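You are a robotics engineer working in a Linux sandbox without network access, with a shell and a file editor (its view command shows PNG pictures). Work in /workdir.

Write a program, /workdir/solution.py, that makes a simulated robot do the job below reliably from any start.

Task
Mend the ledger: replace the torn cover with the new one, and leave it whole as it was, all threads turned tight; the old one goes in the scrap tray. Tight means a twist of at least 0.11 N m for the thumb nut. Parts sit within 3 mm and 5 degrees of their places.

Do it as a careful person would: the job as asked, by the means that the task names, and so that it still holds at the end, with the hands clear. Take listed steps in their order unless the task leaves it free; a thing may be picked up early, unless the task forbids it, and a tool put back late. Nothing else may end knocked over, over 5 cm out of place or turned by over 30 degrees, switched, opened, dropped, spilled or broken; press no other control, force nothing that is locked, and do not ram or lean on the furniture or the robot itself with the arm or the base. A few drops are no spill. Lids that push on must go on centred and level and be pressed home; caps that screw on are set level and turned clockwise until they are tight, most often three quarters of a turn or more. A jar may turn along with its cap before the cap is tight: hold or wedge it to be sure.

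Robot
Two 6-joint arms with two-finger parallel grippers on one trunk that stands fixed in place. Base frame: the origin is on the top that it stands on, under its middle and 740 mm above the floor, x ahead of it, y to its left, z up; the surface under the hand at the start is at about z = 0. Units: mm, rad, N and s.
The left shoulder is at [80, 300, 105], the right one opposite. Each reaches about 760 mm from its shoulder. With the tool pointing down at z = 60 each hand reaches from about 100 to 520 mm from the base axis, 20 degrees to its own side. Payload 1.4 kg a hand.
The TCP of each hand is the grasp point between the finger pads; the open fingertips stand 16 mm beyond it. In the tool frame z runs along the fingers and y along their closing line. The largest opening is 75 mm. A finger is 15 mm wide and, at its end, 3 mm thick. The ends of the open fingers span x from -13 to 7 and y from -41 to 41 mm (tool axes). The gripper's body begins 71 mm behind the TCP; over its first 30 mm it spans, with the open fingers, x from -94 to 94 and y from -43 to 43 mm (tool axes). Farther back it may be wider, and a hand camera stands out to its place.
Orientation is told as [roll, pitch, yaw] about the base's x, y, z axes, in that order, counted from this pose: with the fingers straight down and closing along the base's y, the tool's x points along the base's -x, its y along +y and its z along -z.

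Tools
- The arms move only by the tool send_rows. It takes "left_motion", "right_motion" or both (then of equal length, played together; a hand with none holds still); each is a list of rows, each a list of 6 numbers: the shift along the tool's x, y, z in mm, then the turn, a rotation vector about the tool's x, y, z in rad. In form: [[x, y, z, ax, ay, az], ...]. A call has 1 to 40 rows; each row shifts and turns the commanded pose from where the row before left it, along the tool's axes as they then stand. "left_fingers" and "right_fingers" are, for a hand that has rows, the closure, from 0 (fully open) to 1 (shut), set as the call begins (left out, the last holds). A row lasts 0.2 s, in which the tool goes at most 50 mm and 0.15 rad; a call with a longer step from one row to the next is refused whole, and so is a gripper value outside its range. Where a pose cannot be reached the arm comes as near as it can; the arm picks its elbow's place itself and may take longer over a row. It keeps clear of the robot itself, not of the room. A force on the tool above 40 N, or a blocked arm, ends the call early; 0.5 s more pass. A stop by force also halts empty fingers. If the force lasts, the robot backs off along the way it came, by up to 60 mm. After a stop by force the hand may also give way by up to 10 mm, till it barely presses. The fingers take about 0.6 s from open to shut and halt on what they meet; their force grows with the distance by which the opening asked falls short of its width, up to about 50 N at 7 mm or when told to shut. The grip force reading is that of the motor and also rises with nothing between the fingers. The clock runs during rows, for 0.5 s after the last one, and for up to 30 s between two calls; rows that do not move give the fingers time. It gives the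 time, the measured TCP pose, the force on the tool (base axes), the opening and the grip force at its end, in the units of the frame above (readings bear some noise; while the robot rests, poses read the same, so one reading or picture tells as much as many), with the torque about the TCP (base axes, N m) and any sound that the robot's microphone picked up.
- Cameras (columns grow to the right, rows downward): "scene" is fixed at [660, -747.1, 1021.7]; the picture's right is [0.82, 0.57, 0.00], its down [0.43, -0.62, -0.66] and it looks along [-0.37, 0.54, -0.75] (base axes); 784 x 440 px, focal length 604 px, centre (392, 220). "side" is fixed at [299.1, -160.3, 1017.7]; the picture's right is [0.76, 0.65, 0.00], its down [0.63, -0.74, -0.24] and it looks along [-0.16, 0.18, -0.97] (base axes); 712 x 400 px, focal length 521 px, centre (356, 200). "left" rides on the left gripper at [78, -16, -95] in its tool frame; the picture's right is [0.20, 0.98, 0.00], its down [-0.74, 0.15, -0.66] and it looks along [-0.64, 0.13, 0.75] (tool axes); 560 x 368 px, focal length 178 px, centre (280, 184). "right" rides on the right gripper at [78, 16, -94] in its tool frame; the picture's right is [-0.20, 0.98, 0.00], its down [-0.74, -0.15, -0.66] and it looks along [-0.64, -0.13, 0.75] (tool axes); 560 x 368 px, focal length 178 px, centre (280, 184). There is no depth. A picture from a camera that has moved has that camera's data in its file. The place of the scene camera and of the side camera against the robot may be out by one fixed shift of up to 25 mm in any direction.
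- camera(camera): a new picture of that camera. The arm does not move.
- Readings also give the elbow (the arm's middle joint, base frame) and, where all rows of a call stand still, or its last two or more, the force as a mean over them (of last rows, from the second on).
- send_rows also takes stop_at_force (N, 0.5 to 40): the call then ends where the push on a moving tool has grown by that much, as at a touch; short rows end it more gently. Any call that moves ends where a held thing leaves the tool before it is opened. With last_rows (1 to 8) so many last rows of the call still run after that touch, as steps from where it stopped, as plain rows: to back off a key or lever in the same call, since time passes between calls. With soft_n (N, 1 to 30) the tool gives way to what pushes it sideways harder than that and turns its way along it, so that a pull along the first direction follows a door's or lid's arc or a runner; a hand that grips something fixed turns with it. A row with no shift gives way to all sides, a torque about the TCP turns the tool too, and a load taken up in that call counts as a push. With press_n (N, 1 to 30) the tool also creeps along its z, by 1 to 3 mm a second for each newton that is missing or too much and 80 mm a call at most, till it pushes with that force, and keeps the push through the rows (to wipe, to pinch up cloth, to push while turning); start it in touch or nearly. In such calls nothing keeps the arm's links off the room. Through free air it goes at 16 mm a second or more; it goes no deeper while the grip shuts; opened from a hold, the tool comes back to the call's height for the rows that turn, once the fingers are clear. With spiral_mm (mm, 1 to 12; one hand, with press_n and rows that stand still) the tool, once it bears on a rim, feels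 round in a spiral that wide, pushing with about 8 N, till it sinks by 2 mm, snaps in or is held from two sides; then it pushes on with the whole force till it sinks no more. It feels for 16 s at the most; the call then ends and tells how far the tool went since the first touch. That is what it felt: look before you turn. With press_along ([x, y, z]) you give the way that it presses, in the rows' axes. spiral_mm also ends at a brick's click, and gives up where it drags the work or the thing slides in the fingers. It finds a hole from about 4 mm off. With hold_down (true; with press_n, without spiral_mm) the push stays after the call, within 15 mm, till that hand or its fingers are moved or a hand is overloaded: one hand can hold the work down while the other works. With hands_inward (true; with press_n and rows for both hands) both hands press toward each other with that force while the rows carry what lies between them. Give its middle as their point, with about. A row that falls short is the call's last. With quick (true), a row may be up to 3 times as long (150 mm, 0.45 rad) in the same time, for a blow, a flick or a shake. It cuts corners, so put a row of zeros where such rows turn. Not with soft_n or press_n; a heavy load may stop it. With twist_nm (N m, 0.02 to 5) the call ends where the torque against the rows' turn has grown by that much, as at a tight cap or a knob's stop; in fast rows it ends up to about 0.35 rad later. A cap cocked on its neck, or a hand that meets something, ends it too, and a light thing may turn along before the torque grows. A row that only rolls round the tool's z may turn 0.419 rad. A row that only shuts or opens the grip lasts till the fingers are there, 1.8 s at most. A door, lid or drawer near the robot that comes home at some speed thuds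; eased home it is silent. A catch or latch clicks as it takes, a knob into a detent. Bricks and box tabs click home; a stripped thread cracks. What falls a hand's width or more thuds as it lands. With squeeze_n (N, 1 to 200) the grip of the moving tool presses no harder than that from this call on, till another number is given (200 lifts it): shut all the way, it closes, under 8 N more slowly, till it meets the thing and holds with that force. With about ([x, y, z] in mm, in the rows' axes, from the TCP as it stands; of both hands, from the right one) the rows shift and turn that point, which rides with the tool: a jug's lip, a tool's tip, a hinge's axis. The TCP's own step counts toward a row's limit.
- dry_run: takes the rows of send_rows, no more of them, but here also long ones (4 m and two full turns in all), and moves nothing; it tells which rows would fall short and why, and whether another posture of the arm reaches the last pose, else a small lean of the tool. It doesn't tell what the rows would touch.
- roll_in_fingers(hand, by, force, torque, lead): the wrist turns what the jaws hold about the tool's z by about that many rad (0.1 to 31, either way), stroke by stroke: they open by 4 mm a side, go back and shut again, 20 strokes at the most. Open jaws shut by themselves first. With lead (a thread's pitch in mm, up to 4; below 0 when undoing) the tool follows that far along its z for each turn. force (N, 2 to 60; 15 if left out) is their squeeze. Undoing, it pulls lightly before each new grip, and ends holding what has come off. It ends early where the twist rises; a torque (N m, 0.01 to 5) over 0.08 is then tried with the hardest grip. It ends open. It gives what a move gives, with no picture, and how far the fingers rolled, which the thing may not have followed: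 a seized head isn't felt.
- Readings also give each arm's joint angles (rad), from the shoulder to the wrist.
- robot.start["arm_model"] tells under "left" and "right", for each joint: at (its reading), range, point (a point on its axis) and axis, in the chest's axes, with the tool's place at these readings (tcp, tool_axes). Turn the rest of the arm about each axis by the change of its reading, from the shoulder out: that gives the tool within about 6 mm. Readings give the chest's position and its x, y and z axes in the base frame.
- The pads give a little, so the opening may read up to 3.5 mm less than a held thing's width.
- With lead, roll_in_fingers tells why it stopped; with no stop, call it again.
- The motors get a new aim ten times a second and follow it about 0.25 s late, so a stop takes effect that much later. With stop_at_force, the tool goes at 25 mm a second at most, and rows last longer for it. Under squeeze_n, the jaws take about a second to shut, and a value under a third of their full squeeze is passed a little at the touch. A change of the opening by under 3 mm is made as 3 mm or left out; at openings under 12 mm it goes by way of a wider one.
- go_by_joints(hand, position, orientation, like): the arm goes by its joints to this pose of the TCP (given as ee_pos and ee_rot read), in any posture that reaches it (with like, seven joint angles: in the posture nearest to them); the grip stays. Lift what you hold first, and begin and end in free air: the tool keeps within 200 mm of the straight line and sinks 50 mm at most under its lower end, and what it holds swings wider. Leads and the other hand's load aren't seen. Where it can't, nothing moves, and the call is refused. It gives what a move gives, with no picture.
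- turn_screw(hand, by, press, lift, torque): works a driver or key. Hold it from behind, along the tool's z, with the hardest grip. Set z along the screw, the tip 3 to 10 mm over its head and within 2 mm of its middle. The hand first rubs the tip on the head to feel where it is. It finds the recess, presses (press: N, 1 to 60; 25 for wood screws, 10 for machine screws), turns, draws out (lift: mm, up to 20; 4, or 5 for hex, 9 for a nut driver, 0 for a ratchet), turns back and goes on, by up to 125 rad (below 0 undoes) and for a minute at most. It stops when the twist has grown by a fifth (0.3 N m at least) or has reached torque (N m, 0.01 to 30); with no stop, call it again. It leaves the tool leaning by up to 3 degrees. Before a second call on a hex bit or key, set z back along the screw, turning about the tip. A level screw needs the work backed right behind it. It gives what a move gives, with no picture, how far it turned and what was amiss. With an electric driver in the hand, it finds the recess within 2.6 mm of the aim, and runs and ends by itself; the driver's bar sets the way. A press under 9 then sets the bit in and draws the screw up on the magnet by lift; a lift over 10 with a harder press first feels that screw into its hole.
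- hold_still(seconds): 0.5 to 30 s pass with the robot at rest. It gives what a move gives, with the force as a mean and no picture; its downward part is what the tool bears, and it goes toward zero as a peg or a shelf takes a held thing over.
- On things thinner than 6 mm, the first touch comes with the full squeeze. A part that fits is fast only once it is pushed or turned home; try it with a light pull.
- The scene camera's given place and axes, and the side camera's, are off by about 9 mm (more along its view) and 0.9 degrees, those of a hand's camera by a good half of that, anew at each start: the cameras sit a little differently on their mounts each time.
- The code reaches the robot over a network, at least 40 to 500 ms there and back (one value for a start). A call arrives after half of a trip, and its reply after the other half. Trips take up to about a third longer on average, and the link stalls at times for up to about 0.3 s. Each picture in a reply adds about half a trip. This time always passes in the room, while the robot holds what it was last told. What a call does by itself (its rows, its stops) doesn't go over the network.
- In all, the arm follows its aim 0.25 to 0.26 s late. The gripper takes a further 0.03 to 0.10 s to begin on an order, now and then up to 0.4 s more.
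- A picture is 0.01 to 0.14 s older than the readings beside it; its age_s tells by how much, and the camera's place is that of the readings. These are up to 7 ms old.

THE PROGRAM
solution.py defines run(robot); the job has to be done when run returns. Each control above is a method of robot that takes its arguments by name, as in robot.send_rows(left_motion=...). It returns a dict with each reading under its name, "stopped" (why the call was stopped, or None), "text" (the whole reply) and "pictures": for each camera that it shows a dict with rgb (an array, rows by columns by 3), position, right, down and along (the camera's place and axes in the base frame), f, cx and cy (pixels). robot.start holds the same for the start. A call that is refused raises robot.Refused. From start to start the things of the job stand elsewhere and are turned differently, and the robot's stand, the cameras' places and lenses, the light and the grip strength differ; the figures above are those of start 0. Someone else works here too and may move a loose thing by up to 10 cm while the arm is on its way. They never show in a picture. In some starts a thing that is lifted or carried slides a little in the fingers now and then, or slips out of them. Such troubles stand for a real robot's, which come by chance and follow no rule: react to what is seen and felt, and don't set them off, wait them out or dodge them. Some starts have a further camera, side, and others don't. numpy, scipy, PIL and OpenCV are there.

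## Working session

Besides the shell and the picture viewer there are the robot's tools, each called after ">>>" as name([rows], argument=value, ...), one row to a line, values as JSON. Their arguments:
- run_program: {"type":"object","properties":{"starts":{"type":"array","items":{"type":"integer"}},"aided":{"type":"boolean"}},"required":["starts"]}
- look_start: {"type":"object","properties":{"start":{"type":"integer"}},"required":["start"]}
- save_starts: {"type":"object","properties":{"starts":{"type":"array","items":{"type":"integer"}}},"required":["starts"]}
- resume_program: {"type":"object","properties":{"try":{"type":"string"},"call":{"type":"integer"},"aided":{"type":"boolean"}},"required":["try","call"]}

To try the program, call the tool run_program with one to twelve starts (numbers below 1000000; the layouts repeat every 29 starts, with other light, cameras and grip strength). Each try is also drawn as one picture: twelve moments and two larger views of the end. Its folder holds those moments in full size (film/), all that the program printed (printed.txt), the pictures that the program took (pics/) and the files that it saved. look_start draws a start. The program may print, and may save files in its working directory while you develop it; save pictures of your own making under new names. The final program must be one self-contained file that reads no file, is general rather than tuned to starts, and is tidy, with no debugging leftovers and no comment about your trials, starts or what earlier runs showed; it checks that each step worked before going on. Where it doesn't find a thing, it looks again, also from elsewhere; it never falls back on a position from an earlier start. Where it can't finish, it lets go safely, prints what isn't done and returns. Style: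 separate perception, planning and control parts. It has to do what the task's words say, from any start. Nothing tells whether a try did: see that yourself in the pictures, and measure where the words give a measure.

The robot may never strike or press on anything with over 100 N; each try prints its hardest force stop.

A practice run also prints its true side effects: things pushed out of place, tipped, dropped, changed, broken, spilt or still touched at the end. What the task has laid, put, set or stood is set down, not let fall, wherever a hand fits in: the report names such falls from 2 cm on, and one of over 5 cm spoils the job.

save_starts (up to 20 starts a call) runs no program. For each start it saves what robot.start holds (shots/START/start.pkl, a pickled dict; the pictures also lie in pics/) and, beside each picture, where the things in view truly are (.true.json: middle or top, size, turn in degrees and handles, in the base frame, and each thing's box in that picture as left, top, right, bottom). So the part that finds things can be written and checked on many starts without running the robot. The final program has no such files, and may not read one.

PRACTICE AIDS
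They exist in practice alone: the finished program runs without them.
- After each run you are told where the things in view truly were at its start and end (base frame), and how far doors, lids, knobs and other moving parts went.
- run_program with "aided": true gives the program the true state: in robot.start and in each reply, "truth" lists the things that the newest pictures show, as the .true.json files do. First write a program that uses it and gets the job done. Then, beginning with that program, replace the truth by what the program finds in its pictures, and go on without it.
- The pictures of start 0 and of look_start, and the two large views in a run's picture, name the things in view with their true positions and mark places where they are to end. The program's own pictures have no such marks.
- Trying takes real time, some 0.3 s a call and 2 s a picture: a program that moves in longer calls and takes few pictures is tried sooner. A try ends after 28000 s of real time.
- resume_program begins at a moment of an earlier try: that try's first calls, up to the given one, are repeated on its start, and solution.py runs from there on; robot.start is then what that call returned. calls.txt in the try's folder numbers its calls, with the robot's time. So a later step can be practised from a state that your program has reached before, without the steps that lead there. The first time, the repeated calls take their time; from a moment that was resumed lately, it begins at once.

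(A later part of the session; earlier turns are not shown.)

```bash
cd /workdir; cat src/h_planning.py
```

```text
# =====================================================================================
# Planning
# =====================================================================================

HOVER = 82.0                # a TCP height at which the fingers pass over all things of the job
CLEARANCE = 11.0            # between a carried thing and what is under it
CARRY_LIMIT = 80.0          # nothing is carried higher
NUT_GRIP = FINGER_REACH + 1.5   # the TCP over a gripped nut's underside
NUT_OPENING = 40.0
ROLL_PITCH = 0.64           # the hand's pitch, either way, as it rolls a nut over
BAR_GRIPS = [down_pose((BAR_MIDDLE, 0, BOARD_HEIGHT + FINGER_REACH + 0.5), yaw)
             for yaw in (-np.pi / 2, np.pi / 2)]


class Reach:
    """What one arm can do, by its joints' limits and by what stands round its foot.

    Its ease at a pose is the way left to the nearest limit in rad; 200 mm of room count as one rad.
    """

    RADIUS = 535.0                              # from its foot, with the fingers down
    ELBOW_LIMIT, HAND_LIMIT = -65.0, 65.0       # the least x of each
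    BODY = np.array([(x, y * way, -68) for x, y in ((-94, 22), (-20, 47), (20, 47)) for way in (1, -1)])
    TIPS = np.array([(0, 27, FINGER_REACH), (0, -27, FINGER_REACH)])
    STRICT, LENIENT = 0.015, -0.025             # the least ease in plans, and in carrying them out

    def __init__(self, side, calibration):
        self.side, self.calibration, self.chain = side, calibration, calibration.chains[side]
        self.outward = 1 if side == "left" else -1
        self.body = np.vstack([self.BODY, (94, -16 * self.outward, -68)])      # with its camera

    @property
    def home(self):
        return self.around(0.25, 230, 162)

    def room(self, angles):
        """How much nearer the arm may come to the pole, to its own foot or to the wall."""
        def gap(points, half):
            return np.linalg.norm(np.maximum(np.abs(points) - half, 0), axis=-1).min()

        tool, _, points = self.chain.links(angles)
        elbow, wrist = points[2], points[4]
        body, tips = (apply(tool, part) - self.chain.foot for part in (self.body, self.TIPS))
        return min(gap(inverse(tool)[:2, :2] @ -tool[:2, 3], (94, 35)) - 22, gap(wrist[:2], 0) - 92,
                   gap(body, (0, 0, 84)) - 73, gap(tips, (*PLATE_HALF, 20)) - 26,
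                   elbow[0] - self.ELBOW_LIMIT, tool[0, 3] - self.HAND_LIMIT)

    def ease_of(self, angles):
        return -1.0 if angles is None else min(self.chain.margin(angles), self.room(angles) / 200)

    def ease(self, *poses):
        return min(self.ease_of(self.calibration.angles(self.side, pose)) for pose in poses)

    def angles(self, pose, least_ease=STRICT):
        angles = self.calibration.angles(self.side, pose)
        return angles if self.ease_of(angles) > least_ease else None

    def turn_between(self, first, last):
        """How far the hand turns, within its wrist's range, from one pose to the other; or None."""
        ends = [self.calibration.angles(self.side, pose) for pose in (first, last)]
        if any(angles is None for angles in ends):
            return None
        turn = (ends[1] - ends[0])[[0, 5]] @ np.sign(self.chain.axes[[0, 5], 2])
        return turn + wrap(tool_yaw(last) - tool_yaw(first) - turn)

    def bearing(self, point):
        return float(np.arctan2(point[1] - self.chain.foot[1], point[0] - self.chain.foot[0]))

    def around(self, swing, radius, z, roll=0.0):
        """A tool pose by the arm's own frame, whatever the calibration: swing counts outward."""
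        swing *= self.outward
        pose = down_pose(self.chain.foot + radius * heading(swing) + (0, 0, z), swing + roll)
        return self.calibration.tool(self.side, self.chain.solve(pose))


def survey_poses(reach):
    """High poses from which the hand's camera sees all of this arm's side of the table."""
    stops = ((0.0, 300, 0.0), (-0.6, 300, 0.0), (-1.0, 290, 0.0), (-1.05, 270, 1.3), (-0.3, 190, 0.0))
    for swing, radius, roll in stops:
        yield reach.around(swing, radius, 158, roll * reach.outward)


def viewing_poses(reach, point, terrain):
    """Varied poses from which the hand's camera looks down on a point, as near to it as can be."""
    bearing, hand = reach.bearing(point), hand_points(FULL_OPENING)
    for roll, z in ((0.0, 135), (1.4, 105), (0.6, 150), (-1.4, 95), (-0.6, 125)):
        for short in (0, 30, 60, 90, 120, 160):
            place = point * (1, 1, 0) + 30 * heading(bearing + roll) - short * heading(bearing)
            pose = down_pose(place + (0, 0, z), bearing + roll)
            is_safe = place[0] > 110 and terrain.headroom(apply(pose, hand)) > 12
            if is_safe and reach.angles(pose, 0.03) is not None:
                yield pose
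                break


def joint_path(reach, first, last):
    """Tool poses along the straight way of the joints, none lower than its lower end."""
    count = int(np.ceil(max(np.abs(last - first).max() / 0.07, 1)))
    poses = [reach.calibration.tool(reach.side, first + (last - first) * k / count)
             for k in range(count + 1)]
    floor = min(poses[0][2, 3], poses[-1][2, 3])
    return [shift(z=max(0, floor - pose[2, 3])) @ pose for pose in poses[1:]]


def route(reach, start_angles, goal, terrain, opening):
    """A way for the empty hand to the goal: straight if that is clear, else over the top; or None."""
    def is_clear(pose):
        angles = reach.calibration.angles(reach.side, pose)
        return (angles is not None and reach.chain.margin(angles) > -0.1 and reach.room(angles) > -10
                and terrain.headroom(apply(pose, points)) > 4)

    goal_angles = reach.angles(goal, reach.LENIENT)
    if goal_angles is None:
        return None
    ends = [reach.calibration.tool(reach.side, start_angles), goal]
    points = hand_points(opening)
    for detour, z in itertools.product(([], [reach.angles(reach.home)]), (0, HOVER + 15, 125, 150)):
        stops = [start_angles, highest_over(reach, ends[0], z), *detour, highest_over(reach, goal, z),
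                 goal_angles]
        stops = [stop for stop in stops if stop is not None]
        poses = [pose for pair in zip(stops, stops[1:]) for pose in joint_path(reach, *pair)]
        between = [pose for pose in poses if all(np.hypot(*(pose - end)[:2, 3]) > 12 for end in ends)]
        if all(map(is_clear, between)):
            return poses
    return None


def highest_over(reach, pose, z):
    """Joint angles with the tool raised toward this height as far as it goes, or None."""
    for height in np.arange(z, pose[2, 3], -6):
        angles = reach.angles(shift(z=height - pose[2, 3]) @ pose, 0)
        if angles is not None:
            return angles
    return None


def hover_over(reach, grip):
    """The pose from which the hand comes down to a grip."""
    angles = highest_over(reach, shift(z=24) @ grip, HOVER)
    return shift(z=24) @ grip if angles is None else reach.calibration.tool(reach.side, angles)


def can_get_to(reach, grip, terrain):
    return route(reach, reach.angles(reach.home), hover_over(reach, grip), terrain, FULL_OPENING) is not None


def carry_path(reach, thing, hold, start, goal, terrain, least_ease=Reach.STRICT):
    """Tool poses that take a held thing low over the table from above start to above goal, or None."""
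    under, hand, grip = thing.underside(), hand_points(30), inverse(hold)
    turn = reach.turn_between(start @ grip, goal @ grip)
    for flats in [] if turn is None else level_ways(start, goal, turn):
        heights = np.array([CLEARANCE - terrain.headroom(apply(flat, under)) for flat in flats])
        if heights.max() > CARRY_LIMIT:
            continue
        heights = np.maximum(heights, [2 - terrain.headroom(apply(flat @ grip, hand)) for flat in flats])
        heights[[0, -1]] = np.maximum(heights[[0, -1]], (start[2, 3], goal[2, 3]))
        heights = ndimage.maximum_filter1d(heights, 3)
        poses = [shift(z=z) @ flat @ grip for z, flat in zip(heights, flats)]
        if is_smooth(reach, poses, least_ease):
            return poses
    return None


def level_ways(start, goal, turn):
    """Rows of poses from start to goal, short ones first: each by one point, turning all along or there."""
    first, last = start[:2, 3], goal[:2, 3]
    sidesteps = ((0, 0), (45, 0), (90, 0), (-45, 0), (0, 60), (0, -60))
    points = [point + step for point in ((first + last) / 2, first, last) for step in sidesteps]
    legs = [np.linalg.norm([point - first, last - point], axis=1) + 1 for point in points]
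    for point, (before, after) in sorted(zip(points, legs), key=lambda way: round(way[1].sum())):
        for shares in ([before / (before + after)] * 2, [0, 1])[:2 if abs(turn) > 0.1 else 1]:
            keys = np.c_[[first, point, point, last], yaw_of(start) + turn * np.r_[0, shares, 1]]
            marks = np.r_[0, np.linalg.norm(np.diff(keys, axis=0) * (1, 1, 150), axis=1).cumsum()]
            steps = np.linspace(0, marks[-1], int(marks[-1] / 12) + 3)
            rows = np.array([np.interp(steps, marks, column) for column in keys.T]).T
            yield [flat_pose(x, y, 0, yaw) for x, y, yaw in rows]


def is_smooth(reach, poses, least_ease):
    """Whether the arm can pass through these poses without a joint meeting its limit."""
    last = None
    for pose in poses:
        angles = reach.angles(pose, least_ease)
        if angles is None or (last is not None and np.abs(angles - last).max() > 1):
            return False
        last = angles
    return True


def peek_pose(cover, goal, grip, terrain):
    """Where a held cover leaves the camera a view of the spine's side of its goal."""
    toward_camera = np.sign(grip[1, 0])
    poses = [goal @ shift(-40, along * toward_camera) for along in (12, 0, -12, 25, -25, 45, -45)]
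    under, least_headroom = cover.underside(), goal[2, 3] + CLEARANCE - CARRY_LIMIT
    return next((pose for pose in poses if terrain.headroom(apply(pose, under)) > least_headroom), goal)


def rubbing_strokes(count):
    """The ends (x, y, yaw) of a few strokes across a middle, in other directions at each count."""
    k = 6 * count + np.arange(6)
    angles = k * (np.pi + 0.5) + 0.35 * np.sin(2 * k)
    return np.r_[np.c_[7 * np.cos(angles), 7 * np.sin(angles), 0.02 * np.sin(1.7 * k)], np.zeros((1, 3))]


@dataclass
class Move:
    side: str
    grip: np.ndarray        # the tool in the cover's axes
    goal: np.ndarray
    is_last: bool


def plan_cover_move(reaches, cover, goals, terrain):
    """A move of the cover to one of the goals, or to a place from which a second move gets it there."""
    def peek(goal, grip):
        return peek_pose(cover, goal, grip, terrain)

    def ease_at(reach, grip, pose):
        return min(0.2, reach.ease(pose @ grip, shift(z=30) @ pose @ grip))

    def ease_at_goal(reach, grip, goal):
        lifted = flattened(goal, POST_HEIGHT + CLEARANCE + 3)
        return min(0.2, reach.ease(goal @ grip, lifted @ grip, peek(lifted, grip) @ grip))

    def has_path(reach, grip, start, goal):
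        least_ease = min(Reach.STRICT, ease_at(reach, grip, start) - 0.01)
        return carry_path(reach, cover, inverse(grip), start, goal, terrain, least_ease) is not None

    def has_room(grip, pose):
        return terrain.headroom(apply(pose @ grip, hand_points(45))) > -2

    ways = list(itertools.product(reaches, BAR_GRIPS))
    is_low = cover.level < 1 and not cover.astray
    firsts = [(ease_at(*way, cover.pose), way) for way in ways if not is_low or has_room(way[1], cover.pose)]
    firsts = [(ease, way) for ease, way in firsts
              if ease > Reach.LENIENT and can_get_to(way[0], cover.pose @ way[1], terrain)]
    lasts = [(ease_at_goal(*way, goal), way, goal) for way in ways for goal in goals]
    lasts = [last for last in lasts if last[0] > 0.035]

    direct = [(min(first, last) - 0.02 * abs(wrap(yaw_of(goal) - yaw_of(cover.pose))), way, goal)
              for first, way in firsts for last, other, goal in lasts if other is way]
    for _, (reach, grip), goal in sorted(direct, key=lambda option: -option[0]):
        if has_path(reach, grip, cover.pose, peek(goal, grip)):
            return Move(reach.side, grip, goal, True)

    def is_within_reach(spot):
        bar = apply(spot, (BAR_MIDDLE, 0, 0))
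        return all(any(np.linalg.norm(bar - way[0].chain.foot) < Reach.RADIUS for _, way, *_ in choices)
                   for choices in (firsts, lasts))

    options = []
    for room, spot in [spot for spot in free_spots(cover, terrain) if is_within_reach(spot[1])][:800]:
        eases = {id(way): ease_at(*way, spot) if has_room(way[1], spot) else 0
                 for way in {id(option[1]): option[1] for option in firsts + lasts}.values()}
        for (first, way), (last, other, goal) in itertools.product(firsts, lasts):
            ease = min(eases[id(way)], eases[id(other)])
            if ease > 0.05:
                merit = ease + (first + last) / 2 + min(room, 45) / 300 - distance(spot, cover.pose) / 5000
                options.append((merit, way, spot, other, goal))
    for _, way, spot, other, goal in sorted(options, key=lambda option: -option[0])[:150]:
        if has_path(*way, cover.pose, spot) and has_path(*other, spot, peek(goal, other[1])):
            return Move(way[0].side, way[1], spot, False)
    return None


def free_spots(cover, terrain, least_room=14):
    """Poses at which the cover lies on bare table, in mixed order, each with the room round it."""
    under, spots = cover.underside(), []
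    for x, y in terrain.plan.places[::3, ::3][terrain.room[::3, ::3] > BOOK_HALF[0] + least_room - 4]:
        for yaw in np.radians(range(0, 360, 12)):
            spot = flat_pose(x, y, 0, yaw)
            room = terrain.elbow_room(apply(spot, under))
            if room >= least_room:
                spots.append((room, spot))
    return [spots[k] for k in np.random.default_rng(0).permutation(len(spots))]


@dataclass
class Sweep:
    """The yaws between which a hand can turn a nut, and the yaw with the best view of the cover."""
    side: str
    low: float
    high: float
    view: float


def plan_sweep(reaches, cover, post, terrain):
    """The sweep of the hand that has the most room at this post, or None."""
    centre, points = apply(cover.pose, POSTS[post]), hand_points(40)
    body = points[points[:, 2] < -50]

    def free_yaws(reach):
        def is_free(yaw):
            low, high = (down_pose((*centre[:2], z), yaw) for z in (55, HOVER))
            return reach.ease(low, high) > 0.04 and terrain.headroom(apply(low, body)) > 0

        yaws = reach.bearing(centre) + np.linspace(-2.0, 2.0, 41)
        runs = [list(run) for free, run in itertools.groupby(yaws, is_free) if free]
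        return max(runs, key=len, default=[])

    choices = {reach.side: free_yaws(reach) for reach in reaches}
    side = max(choices, key=lambda side: min(30, len(choices[side])) * (1.35 if side == "left" else 1))
    yaws = choices[side]
    if len(yaws) < 5:
        return None
    view = max(yaws, key=lambda yaw: heading(yaw) @ (centre - cover.pose[:3, 3]))
    return Sweep(side, yaws[0], yaws[-1], view)


def nut_rest(reach, nut, hold, start, terrain, keep_from, suits):
    """A place on bare table for a held nut: one that suits, is near and roomy, and away from a point."""
    places = terrain.plan.places[::2, ::2].reshape(-1, 2)
    room = terrain.room[::2, ::2].ravel()
    away = np.linalg.norm(places - start[:2, 3], axis=1)
    merit = 4 * np.minimum(room, 60) - away + np.minimum(np.linalg.norm(places - keep_from, axis=1), 380)
    for index in np.argsort(-merit):
        foot = np.r_[places[index], 0]
        if room[index] >= 28 and suits(foot):
            for tool in itertools.islice(nut_grips(reach, foot, terrain, 0.12), 1):
                goal = flattened(tool @ hold, 0)
                if carry_path(reach, nut, hold, start, goal, terrain, Reach.LENIENT) is not None:
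                    return goal
    return None


def nut_grips(reach, foot, terrain, least_ease):
    """Tool poses at which the hand can take a nut that stands here, the best first."""
    if np.linalg.norm(foot - reach.chain.foot) > Reach.RADIUS:
        return
    hand = hand_points(NUT_OPENING)
    for roll in sorted(np.linspace(-1.8, 1.8, 13), key=abs):
        grip = down_pose(foot + (0, 0, NUT_GRIP), reach.bearing(foot) + roll)
        if (terrain.headroom(apply(grip, hand)) > -1
                and reach.ease(grip, shift(z=45 - foot[2] / 2) @ grip) > least_ease):
            yield grip


def pitched_grip(centre, yaw, pitch):
    """The tool, pitched about its closing line, with a nut's centre just within the tips of its pads."""
    return down_pose(centre, yaw) @ make_pose(turn=(0, pitch, 0)) @ shift(7, 0, 2 - FINGER_REACH)


def roll_over_yaw(reach, foot, terrain, least_room):
    """A yaw at which the hand can pitch to and fro round a nut that stands here, or None."""
    if np.linalg.norm(foot - reach.chain.foot) > Reach.RADIUS or terrain.elbow_room(foot) < 20:
        return None
    hand = hand_points(NUT_OPENING)
    hand = np.vstack([hand[hand[:, 2] < 0], box_corners((-94, -50, -120), (100, 50, -100))])
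    for roll in (1.6, -1.6, 1.3, -1.3, 1.85, -1.85, 1.0, -1.0):
        yaw = reach.bearing(foot) + roll
        poses = [pitched_grip(foot + (0, 0, NUT_HEIGHT / 2), yaw, pitch)
                 for pitch in np.linspace(ROLL_PITCH, -ROLL_PITCH, 5)]
        if (terrain.headroom(np.vstack([apply(pose, hand) for pose in poses])) > least_room
                and reach.ease(*poses, shift(z=40) @ poses[0]) > least_room / 80):
            return yaw
    return None
```

```bash
cd /workdir; cat src/i_control.py
```

```text
# =====================================================================================
# Control
# =====================================================================================

class Trouble(Exception):
    """A step did not work; whoever catches this may look again and try anew."""


class Arm:
    """Moves one arm by true poses, and keeps what its readings tell."""

    BACKLASH = np.radians([0.12, 0.03, 0.0, 0.0, 0.045, 0.05])

    def __init__(self, robot, side, world):
        self.robot, self.side, self.world, self.calibration = robot, side, world, world.calibration
        self.chain, self.reach = self.calibration.chains[side], Reach(side, self.calibration)
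        self.command = read_pose(robot.start, side)
        self.stated_mount = inverse(self.command) @ Picture(robot.start["pictures"][side]).pose
        self.motors = self.chain.solve(self.command, self.chain.zero)
        self.slack, self.trim = np.zeros(6), np.zeros(6)
        self.held = None
        self.hold = self.first_hold = None      # the held thing in the tool's axes: now, and as taken
        self.is_parked, self.was_stopped = False, False
        self.note(robot.start)

    def note_pose(self, read, guess):
        motors = self.chain.solve(read, guess)
        if motors is not None:
            self.slack = np.clip(self.slack + motors - self.motors, -self.BACKLASH, self.BACKLASH)
            self.motors = motors
        self.read, self.angles = read, self.motors - self.slack

    def note(self, reply):
        self.joints = list(reply[self.side + "_joint angles"])
        self.note_pose(read_pose(reply, self.side), np.array(self.joints)[Chain.JOINTS])
        self.opening = reply[self.side + "_gripper_width"]
        self.force = np.array(reply.get(self.side + "_mean force", reply[self.side + "_contact_force"]))
        self.moment = np.array(reply[self.side + "_moment"])

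    @property
    def pose(self):
        return self.calibration.tool(self.side, self.angles)

    def view(self):
        data = self.robot.camera(camera=self.side)["pictures"][self.side]
        self.note_pose(Picture(data).pose @ inverse(self.stated_mount), self.motors)
        return View(data, self.side, self.angles, self.opening, self.calibration)

    def command_for(self, pose):
        angles = self.calibration.angles(self.side, pose)
        if angles is None:
            raise Trouble(f"the {self.side} arm does not reach {pose[:3, 3].round()}")
        return self.chain.forward(np.clip(angles + self.trim, *(self.chain.limits + (0.004, -0.004)).T))

    def send(self, commands, stride=25.0, wait=0, rest=0, opening=None, **options):
        """Plays rows through these commanded poses; tells whether something stopped them."""
        poses, pace = [self.command] * (wait + 1), 0.36 if options.get("quick") else 0.145
        for command in commands:
            first, step = poses[-1], twist_of(inverse(poses[-1]) @ command)
            count = int(max(np.linalg.norm(step[:3]) / stride, np.linalg.norm(step[3:]) / pace)) + 1
            poses += [blend(first, command, (k + 1) / count) for k in range(count)]
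        poses += [poses[-1]] * rest
        if opening is not None:
            options[self.side + "_fingers"] = float(1 - opening / FULL_OPENING)
        self.is_parked = False
        return any(self.play(poses[first:first + 40], options) for first in range(1, len(poses), 40))

    def play(self, poses, options):
        """One call. The robot rounds each row, so the next one makes up for that."""
        rows, commands = [], [self.command]
        for pose in poses:
            step = twist_of(inverse(commands[-1]) @ pose)
            rows.append(step[:3].round(1).tolist() + step[3:].round(3).tolist())
            commands.append(commands[-1] @ make_pose(rows[-1][:3], rows[-1][3:]))
        try:
            reply = self.robot.send_rows(**{self.side + "_motion": rows}, **options)
        except self.robot.Refused as refusal:
            raise Trouble(f"a move of the {self.side} arm was refused: {refusal}") from None
        self.note(reply)
        self.command = self.where_stopped(commands, reply["stopped"]) if reply["stopped"] else commands[-1]
        self.was_stopped |= bool(reply["stopped"])
        if self.held is not None and self.opening < 12:
            raise Trouble(f"the {self.let_go(astray=True).name} slipped from the {self.side} hand")
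        return bool(reply["stopped"])

    def where_stopped(self, poses, reason):
        """A stop leaves the command at the tool, or on the rows' line as far as the tool got."""
        def miss(pose):
            return np.linalg.norm(twist_of(inverse(pose) @ self.read) * (1, 1, 1, 100, 100, 100))

        if "line" not in reason:
            return self.read.copy()
        return min((blend(a, b, share) for a, b in zip(poses, poses[1:])
                    for share in np.linspace(0, 1, 6)), key=miss)

    def follow(self, poses, **options):
        return self.send([self.command_for(pose) for pose in poses], **options)

    def glide(self, poses, **options):
        """Follows poses through free air and comes to rest."""
        was_stopped = self.follow(poses, rest=2, **options)
        lag = twist_of(inverse(self.command) @ self.read)
        if was_stopped or np.linalg.norm(lag[:3]) > 25 or np.linalg.norm(lag[3:]) > 0.12:
            self.command, self.trim = self.read.copy(), np.zeros(6)
            raise Trouble(f"the {self.side} arm did not get where it was sent")

    def reset_command(self):
        """In free air: makes the read pose the commanded one, whatever stops have made of that."""
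        turn = Rotation.from_matrix((self.read @ POINT_DOWN)[:3, :3]).as_euler("xyz")
        try:
            reply = self.robot.go_by_joints(hand=self.side, position=self.read[:3, 3].tolist(),
                                            orientation=turn.tolist(), like=self.joints)
        except self.robot.Refused:
            return
        self.command, self.trim, self.was_stopped = self.read.copy(), np.zeros(6), False
        self.note(reply)

    def miss(self, pose):
        return twist_of(inverse(pose) @ self.pose)

    def settle(self, pose, tolerance=0.7, tries=5):
        """Trims the command till the tool rests at the pose, for the joints lag behind it."""
        for _ in range(tries):
            miss = self.miss(pose)
            if np.linalg.norm(miss[:3]) < tolerance and np.linalg.norm(miss[3:]) < tolerance / 90:
                break
            commanded = self.chain.solve(self.command, self.motors)
            self.trim = np.clip(commanded - self.angles, -0.06, 0.06)
            self.follow([pose], stride=3, rest=1)

    def shut(self, squeeze):
        """Shuts the fingers; tells whether they met something as wide as a nut or a cover's bar."""
        self.send([], rest=6, opening=0, squeeze_n=squeeze)
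        return 19 < self.opening < 30

    def open(self, opening):
        self.send([], rest=4, opening=opening)

    def take(self, thing, hold):
        self.held, self.hold, self.first_hold = thing, hold, hold
        thing.pose, thing.landmark, thing.astray = None, None, False

    def check_hold(self):
        """Looks how the held thing sits in the hand; gives the view with the thing masked."""
        view = self.view()
        guess = self.first_hold if self.held in self.world.nuts else self.hold
        seen = self.world.sight_held(view, self.held, guess)
        if seen is not None:
            self.hold = seen
        return view

    def let_go(self, astray=False):
        """Books the held thing as lying where it is now."""
        thing, self.held = self.held, None
        thing.pose, thing.astray = self.pose @ self.hold, astray
        return thing

    def feel(self, pose, force, stride=2.0):
        """Goes slowly toward a pose; tells whether it met something on the way."""
        return self.follow([pose], stride=stride, stop_at_force=force)


class NutTurner:
    """One hand that turns the nut on one post, stroke by stroke, and keeps count of its height."""

    SQUEEZE, HARDEST = 40, 200
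    GUARD = 0.11                # a stroke ends where the twist grows by so many N m
    AIM, PROOF = 0.20, 0.15     # N m beyond the friction: what is tried for, and what counts as tight

    def __init__(self, arm, post, sweep):
        self.arm, self.world, self.post, self.sweep = arm, arm.world, post, sweep
        self.most_strokes = int(2 * (NUT_FREE - NUT_SEAT) / THREAD_LEAD / (sweep.high - sweep.low))
        self.frictions = []     # the twists read at the ends of free clockwise strokes
        self.droop = 0.0        # how far under its command the tool comes to rest

    @property
    def height(self):
        height = self.world.nut_heights[self.post]
        return NUT_FREE if height is None else height

    @property
    def yaw(self):
        middle = (self.sweep.low + self.sweep.high) / 2
        return middle + wrap(tool_yaw(self.arm.pose) - middle)

    def grip(self, yaw, lift=0.0):
        """The tool's pose with the nut between the fingers, whose tips stay clear of the cover's bar."""
        x, y, _ = self.world.post_place(self.post)
        if self.arm.held:
            return down_pose((x, y, self.height + lift), yaw) @ make_pose(-self.arm.hold[:3, 3])
        return down_pose((x, y, max(self.height, NUT_SEAT + 2.5) + NUT_GRIP + lift), yaw)

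    def note_height(self, height):
        self.world.note_nut(self.post, float(np.clip(height, NUT_SEAT, NUT_FREE)))

    def yaws_to(self, yaw, pace):
        return np.linspace(self.yaw, yaw, int(abs(yaw - self.yaw) / pace) + 2)[1:]

    def check_centred(self):
        if np.linalg.norm(self.arm.miss(self.grip(self.yaw))[:2]) > 7:
            raise Trouble("the hand was pushed off the nut's middle")

    def swing(self, yaw):
        """Opens the fingers and takes them round the nut to this yaw, a little above their grip."""
        poses = [self.grip(step, self.droop + 4) for step in (self.yaw, *self.yaws_to(yaw, 0.34))]
        self.arm.glide(poses + [self.grip(yaw, self.droop)], quick=True,
                       wait=2 if self.arm.opening < 35 else 0, opening=NUT_OPENING)
        self.check_centred()

    def look(self):
        """Finds the ledger anew, for it creeps; gives the nut's height as seen, which corrects the count."""
        if abs(self.yaw - self.sweep.view) > 0.3 or self.arm.opening < 35:
            self.swing(self.sweep.view)
        view = self.arm.view()
        if not self.world.sight(view, self.world.cover):
            raise Trouble("the ledger is not where it was")
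        seen = self.world.sight_nut_on_post(view, self.post)
        if seen is not None and abs(seen - self.height) > 2.5:
            self.note_height((seen + self.height) / 2)
        return seen

    def turn(self, yaw, press=0.0, is_guarded=True):
        """Grips the nut and turns it toward this yaw; tells whether a rising twist ended that."""
        arm, first = self.arm, self.yaw
        poses = [self.grip(step, (step - first) * THREAD_LEAD + self.droop - press)
                 for step in self.yaws_to(yaw, 0.14)]
        force = dict(squeeze_n=self.SQUEEZE, twist_nm=self.GUARD) if is_guarded else dict(squeeze_n=self.HARDEST)
        was_stopped = arm.follow(poses, wait=5 if arm.opening > 30 else 0, rest=1, opening=0, **force)
        self.world.cover.landmark = None
        if not 19 < arm.opening < 28:
            raise Trouble("the fingers lost the nut")
        self.check_centred()
        rise = (self.yaw - first) * THREAD_LEAD
        if arm.held is None:
            self.droop = float(np.clip(self.droop + 0.6 * arm.miss(self.grip(self.yaw, rise))[2], -3, 5))
        self.note_height(self.height + rise)
        return was_stopped

    def comes_up(self):
        """Pulls lightly at the gripped nut; tells whether it came off its post."""
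        arm, base, start = self.arm, self.arm.command, self.arm.pose[2, 3]
        for lift in range(5, 24, 3):
            arm.send([shift(z=lift) @ base], stride=2.5, rest=3)
            rise = arm.pose[2, 3] - start
            if arm.force[2] < (-3.5 if rise < 2.5 else -6):
                break
            if rise > 5:
                return True
        arm.send([base], stride=3)
        return False

    def undo(self):
        """Turns the nut off its thread, and ends with it lifted in the fingers."""
        is_tight = self.height < NUT_FREE - 0.2
        for count in range(self.most_strokes):
            if count % 3 == 2:
                self.look()
            self.swing(self.sweep.low)
            is_stuck = self.turn(self.sweep.high, is_guarded=not is_tight)
            is_tight = is_stuck and self.height < NUT_SEAT + 3
            underside = np.clip(self.arm.pose[2, 3] - self.height, NUT_GRIP - 3, NUT_GRIP + 3)
            if (self.height > NUT_FREE - 1 or is_stuck and not is_tight) and self.comes_up():
                self.world.note_nut(self.post, None)
                self.arm.take(self.world.nuts[self.post], shift(z=underside) @ POINT_DOWN)
                return
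        raise Trouble("the nut does not come off")

    def start_thread(self):
        """Sets the held nut on the post and gives it its first stroke; tells whether it took."""
        arm, high = self.arm, self.sweep.high
        arm.glide([self.grip(step, 15) for step in self.yaws_to(high, 0.14)] + [self.grip(high, 7)], stride=4)
        arm.check_hold()
        arm.settle(self.grip(high, 3), 0.4, 8)
        arm.follow([self.grip(high, -3)], stride=1, rest=1)
        arm.trim = np.zeros(6)
        self.turn(self.sweep.low, press=3)
        arm.follow([self.grip(self.yaw)], stride=2)
        if self.comes_up():
            self.world.note_nut(self.post, None)
            return False
        arm.held = None
        return True

    def tighten(self):
        """Turns the nut down till it bears the twist; tells whether that is on its seat."""
        for count in range(self.most_strokes):
            if count % 3 == 2:
                self.look()
            self.swing(self.sweep.high)
            if not self.turn(self.sweep.low + 0.3):
                self.frictions.append(self.arm.moment[2])
            elif self.wind_up() > self.PROOF:
                seen = self.look()
                return (self.height if seen is None else seen) < NUT_SEAT + 3.8
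        raise Trouble("the nut does not get tight")

    def wind_up(self):
        """Turns on in small steps with the hardest grip; gives the twist that the nut has borne."""
        friction = max(0.02, np.median(self.frictions or [0.04]))
        self.arm.shut(self.HARDEST)
        twists, borne = [], 0.0
        while borne < self.AIM and len(twists) < 14 and self.yaw > self.sweep.low:
            self.arm.send([self.arm.command @ flat_pose(0, 0, 0, 0.025)], rest=2)
            twists.append(self.arm.moment[2] - friction)
            if len(twists) >= 3:
                borne = max(borne, np.median(twists[-3:]))
        return float(borne)
```

```bash
cd /workdir; cat src/g_world.py src/e_search.py
```

```text
# =====================================================================================
# Perception, fourth part: keeping track of the things
# =====================================================================================

class View(Picture):
    """A hand camera's picture, placed by the joint angles at which it was taken."""

    def __init__(self, data, side, angles, opening, calibration):
        super().__init__(data)
        self.side, self.angles, self.calibration = side, angles, calibration
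        self.place()
        for body in hand_bodies(opening):
            self.hide(apply(inverse(calibration.mount(side)), body))

    def place(self):
        self.pose = self.calibration.tool(self.side, self.angles) @ self.calibration.mount(self.side)

    def masked(self, bodies):
        """A copy of the view, placed anew, with these bodies masked as well."""
        self.place()
        view = copy.copy(self)
        view.hidden = self.hidden.copy()
        for body in bodies:
            view.hide(apply(inverse(view.pose), body), grow=1)
        return view


class World:
    """What is known of the table and of the things on it."""

    def __init__(self, calibration):
        self.calibration = calibration
        self.torn, self.new = make_cover(torn=True), make_cover(torn=False)
        self.ledger, self.tray = make_ledger(), make_tray()
        self.nuts = [make_nut() for _ in POSTS]
        self.plan = Plan(5.0)
        self.robot_solids = robot_solids([chain.foot for chain in calibration.chains.values()])
        self.green = np.zeros(self.plan.shape, bool)
        self.lain = ndimage.binary_dilation(sum(map(self.plan.footprint, self.robot_solids)), iterations=7)
        self.nut_heights = [NUT_SEAT, NUT_SEAT]     # at each post; None while it has no nut
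        self.note_on_ledger(self.torn)

    @property
    def cover(self):
        """The cover that sits on the posts."""
        return self.new if self.new.on_ledger else self.torn

    def post_place(self, post):
        return apply(self.ledger.pose, POSTS[post])

    def is_scrapped(self):
        """Whether the torn cover lies flat within the tray's walls."""
        if self.torn.pose is None or self.torn.astray or abs(self.torn.level - TRAY_FLOOR) > 1:
            return False
        corners = np.vstack(self.torn.boxes(inverse(self.tray.pose) @ self.torn.pose))
        return bool((np.abs(corners[:, :2]) < TRAY_HALF + 3).all())

    def note_on_ledger(self, cover):
        dress_cover(cover, self.nut_heights)
        cover.level, cover.astray = PAGES_HEIGHT, False

    def note_nut(self, post, height):
        self.nut_heights[post] = height
        self.note_on_ledger(self.cover)

    def note_fall(self, thing):
        """Books a thing that left the hand as lying on whatever is under it."""
        heights = self.terrain(thing).heights[self.plan.cells(apply(thing.pose, thing.underside()))]
        thing.level = min(float(np.median(heights)), NUT_SEAT)
        thing.pose = flattened(thing.pose, thing.level)

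    def placed(self):
        things = [self.torn, self.new, self.ledger, self.tray] + self.nuts
        return [thing for thing in things if thing.pose is not None]

    def solids(self, *without):
        return [box for thing in self.placed() if thing not in without for box in thing.boxes(thing.pose)]

    def note_table(self, view):
        view.place()
        self.green |= self.plan.tinted(view, 0.0, ["green"])[0] > 0

    def terrain(self, *without):
        """The terrain without these things. Once the table is mapped, what lies on it adds to the map."""
        for thing in self.placed() if self.green.any() else []:
            if not thing.astray:
                self.lain |= ndimage.binary_dilation(self.plan.footprint(np.vstack(thing.boxes(thing.pose))))
        return Terrain(self.plan, self.green, self.lain, self.robot_solids + self.solids(*without))

    def sight(self, view, thing, loaded=False):
        """Finds the thing in the view, where it was or wherever its colour shows, and notes its pose.

        A loaded arm sags more than the calibration knows, so nothing is learnt from its views.
        """
        view = view.masked(self.in_the_way(thing))
        fits = [] if thing.pose is None else [self.fit(view, thing, thing.pose, 3, loaded)]
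        if not (fits and self.bears_out(fits[0], view, thing)):
            turns = [0] if thing in self.nuts else [0, np.pi]
            changes = [flat_pose(0, 0, 0, turn) for turn in turns]
            if thing is self.tray:
                changes = [shift(x, y) for x in (-14, 0, 14) for y in (-14, 0, 14)]
            fits += [self.fit(view, thing, place @ change, 15, loaded)
                     for place in rough_places(view, thing, thing.level) for change in changes]
            fits = [fit for fit in fits if self.is_credible(fit, view, thing)]
        if not fits:
            return False

        def merit(fit):
            is_turned = thing.pose is not None and (view.pose @ fit.pose)[:3, 0] @ thing.pose[:3, 0] < 0
            return fit.merit * (0.85 if is_turned else 1.0)

        best = max(fits, key=merit)
        is_clear = best.matched > 60 and best.share > 0.85 and best.is_firm and best.range < 440
        if is_clear and thing in (self.torn, self.new) and not (loaded or thing.astray):
            self.learn(view, thing, best)
        pose = view.pose @ best.pose
        thing.pose = pose if thing.astray else flattened(pose, thing.level)
        if thing.on_ledger:
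            self.ledger.pose = flattened(pose, 0)
        if thing in self.nuts:
            thing.is_upright = not shows_hole(view, best.pose)
        return True

    def fit(self, view, thing, guess, leeway, loaded):
        doubt = self.calibration.doubt(view.side, view.angles, guess)
        spread = 1.5 * doubt + (leeway, leeway, 0, 0, 0, leeway / 100)
        if loaded:
            spread += (0, 0, 1.0, 0.003, 0.003, 0)
        if thing.astray:
            slant = 0 if thing in self.nuts else 0.15
            spread += (leeway, leeway, 20, slant, slant, 0)
        stage = 0 if spread[:3].max() > 7 else 1
        return fit_outline(thing.outline, view, inverse(view.pose) @ guess, spread, stage)

    def in_the_way(self, thing):
        """The corners of those solids of other things that stand higher than this one lies."""
        return [box for box in self.solids(thing) if box[:, 2].max() > thing.level + thing.face + 1]

    def bears_out(self, fit, view, thing):
        """Whether a fit leaves no doubt that the thing is where it was."""
        if fit.share > 0.9 and self.is_credible(fit, view, thing):
            return True
        return (fit.share > 0.86 and fit.matched > 0.7 * thing.least_edges and not thing.astray
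                and distance(view.pose @ fit.pose, thing.pose) < 5)

    def is_credible(self, fit, view, thing):
        """It takes most of the edges; no nut is where the other one is, and nothing is in the air."""
        pose = view.pose @ fit.pose
        least_share = 0.65 if thing.astray and fit.matched > 80 else 0.8
        if fit.matched < thing.least_edges or fit.share < least_share or fit.range > 490 or not fit.is_firm:
            return False
        taken = [nut.pose for nut in self.nuts if nut is not thing and nut.pose is not None]
        if thing in self.nuts and any(distance(pose, other) < 18 for other in taken):
            return False
        return not thing.astray or -8 < pose[2, 3] < POST_HEIGHT + 8

    def learn(self, view, cover, fit):
        """Hands a sighting to the calibration; a cover that has moved becomes a new landmark."""
        seen = view.pose @ fit.pose
        if cover.landmark is not None:
            miss = twist_of(inverse(self.calibration.landmarks[cover.landmark]) @ seen)
            limit = 4 * self.calibration.doubt(view.side, view.angles, seen) + 2
            if (np.abs(miss[:2]) > limit[:2]).any() or abs(miss[5]) > 0.15:
                cover.landmark = None
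        if cover.landmark is None:
            cover.landmark = self.calibration.new_landmark(flattened(seen, cover.level))
        self.calibration.add(view.side, view.angles, fit, cover.landmark)
        view.place()

    def sight_held(self, view, thing, hold):
        """The pose in the tool's axes of a thing that is in the hand, or None; it is then masked."""
        mount = self.calibration.mount(view.side)
        if thing in self.nuts:
            spreads = [(0.5, 0.3, 1.5, 1e-3, 1e-3, 1e-3), (3, 1, 5, 1e-3, 1e-3, 1e-3)]
        else:
            spreads = [(2, 4, 3, 0.04, 0.04, 0.01), (6, 12, 20, 0.15, 0.25, 0.02)]
        seen = None
        for stage, spread in zip((1, 0), spreads):
            fit = fit_outline(thing.outline, view, inverse(mount) @ hold, spread, stage)
            if fit.share > 0.62 and fit.matched > 0.7 * thing.least_edges:
                seen = hold = mount @ fit.pose
                break
        for box in thing.boxes(inverse(mount) @ hold):
            view.hide(box, grow=3)
        return seen

    def sight_nut_on_post(self, view, post):
        """The height of the underside of the nut on this post, or None if none is seen there."""
        view.place()
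        fits = [fit_outline(nut_outline(), view,
                            inverse(view.pose) @ shift(*self.post_place(post)[:2], height),
                            (0.5, 0.5, 4, 0.004, 0.004, 1e-3), 1) for height in (NUT_SEAT, NUT_FREE)]
        fit = max(fits, key=lambda fit: fit.merit)
        return (view.pose @ fit.pose)[2, 3] if fit.share > 0.7 and fit.matched > 7 else None


# =====================================================================================
# Perception, second part: colours on a plan of the table
# =====================================================================================

class Plan:
    """A grid over all of the table that the arms can work on; rows go with x, columns with y."""

    LOW, HIGH = np.array([-40.0, -660.0]), np.array([640.0, 660.0])

    def __init__(self, cell):
        self.cell = cell
        axes = [np.arange(low, high, cell) for low, high in zip(self.LOW, self.HIGH)]
        self.places = np.stack(np.meshgrid(*axes, indexing="ij"), -1)
        self.shape = self.places.shape[:2]

    def cells(self, points):
        cells = np.round((np.asarray(points)[..., :2] - self.LOW) / self.cell).astype(int)
        return tuple(np.moveaxis(np.clip(cells, 0, np.array(self.shape) - 1), -1, 0))

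    def footprint(self, corners):
        mask = np.zeros(self.shape, np.uint8)
        cells = ((corners[:, :2] - self.LOW) / self.cell)[:, ::-1]
        cv2.fillConvexPoly(mask, cv2.convexHull(np.round(cells * 16).astype(np.int32)), 1, shift=4)
        return mask > 0

    def tinted(self, picture, z, tints):
        """For each tint, the cells that show it if what the picture shows lies at height z."""
        points = np.concatenate([self.places, np.full((*self.shape, 1), z)], -1)
        seen = apply(inverse(picture.pose), points)
        steep = np.linalg.norm(seen, axis=-1) < 3.2 * (picture.pose[2, 3] - z)
        pixels = picture.project(seen).astype(np.float32)
        chroma = cv2.remap(picture.chroma, pixels[..., 0], pixels[..., 1], cv2.INTER_LINEAR)
        shown = picture.shows(seen) & steep
        return [(shown & has_tint(chroma, tint)).astype(np.float32) for tint in tints]


def has_tint(chroma, tint):
    wanted, leeway = TINTS[tint]
    if tint in ("grey", "white"):
        return np.linalg.norm(chroma - wanted, axis=-1) < leeway
    ratio = (chroma[..., 0] + 1j * chroma[..., 1]) / complex(*wanted)
    return (np.abs(np.angle(ratio)) < leeway) & (np.abs(ratio) > 0.6)


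def rough_places(picture, thing, level, count=2):
    """Poses at which a patch of the thing's colour and size stands out from the table."""
    is_round = thing.half[0] == thing.half[1]
    plan = Plan(2.5 if is_round else 6.0)
    own, table = plan.tinted(picture, level + thing.face, (thing.tint, "green"))
    reach = int(np.linalg.norm(thing.half) / plan.cell) + 6
    offsets = np.moveaxis(np.mgrid[-reach:reach + 1, -reach:reach + 1], 0, -1) * plan.cell
    yaws = np.radians([0] if is_round else range(0, 180, 9))
    scores = []
    for yaw in yaws:
        beyond = (np.abs(offsets @ rotation((0, 0, yaw))[:2, :2]) - thing.half).max(-1) / plan.cell
        inside, around = beyond <= 0, (beyond > 1) & (beyond <= 4)
        inside, around = (inside / inside.sum(), around / around.sum())
        scores.append(cv2.filter2D(own, -1, inside - around, borderType=cv2.BORDER_CONSTANT)
                      + cv2.filter2D(table, -1, around / 3 - inside, borderType=cv2.BORDER_CONSTANT))
    best, best_yaw = np.max(scores, axis=0), yaws[np.argmax(scores, axis=0)]
    poses = []
    for _ in range(count):
        cell = np.unravel_index(best.argmax(), best.shape)
        if best[cell] < (0.55 if is_round else 0.25):
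            break
        poses.append(flat_pose(*plan.places[cell], level, best_yaw[cell]))
        best[np.linalg.norm(plan.places - plan.places[cell], axis=-1) < 1.2 * thing.half[0] + 8] = 0
    return poses


class Terrain:
    """Heights on the table. What is neither bare table nor a known thing counts as tall."""

    TALL = 118.0

    def __init__(self, plan, green, lain, solids):
        """green: the cells seen as bare table; lain: those that a known thing covers or has covered."""
        self.plan, self.top = plan, np.zeros(plan.shape, bool)
        table = green | ndimage.binary_dilation(lain)
        if green.any():
            patches, _ = ndimage.label(table)
            self.top = plan.footprint(plan.places[patches == np.bincount(patches[table]).argmax()])
        tall = ndimage.binary_opening(self.top & ~table, iterations=3)
        self.heights = np.zeros(plan.shape)
        for corners in solids:
            cells = plan.footprint(corners)
            self.heights[cells] = np.maximum(self.heights[cells], corners[:, 2].max())
        self.padded = ndimage.grey_dilation(self.heights, size=(5, 5))
        self.padded[ndimage.binary_dilation(tall, iterations=4) & ~lain] = self.TALL
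        self.heights[ndimage.binary_dilation(tall, iterations=2) & ~lain] = self.TALL
        self.room = ndimage.distance_transform_edt(self.top & (self.heights == 0)) * plan.cell

    def is_open(self, point):
        """Whether a thing of the job could lie at this point."""
        cell = self.plan.cells(point)
        return bool(self.top[cell] and self.heights[cell] < self.TALL)

    def headroom(self, points):
        """How far the lowest of these points is over what stands under or close beside it."""
        return float((points[..., 2] - self.padded[self.plan.cells(points)]).min())

    def elbow_room(self, points):
        """How far these points are from anything that is not bare table."""
        return float(self.room[self.plan.cells(points)].min())
```

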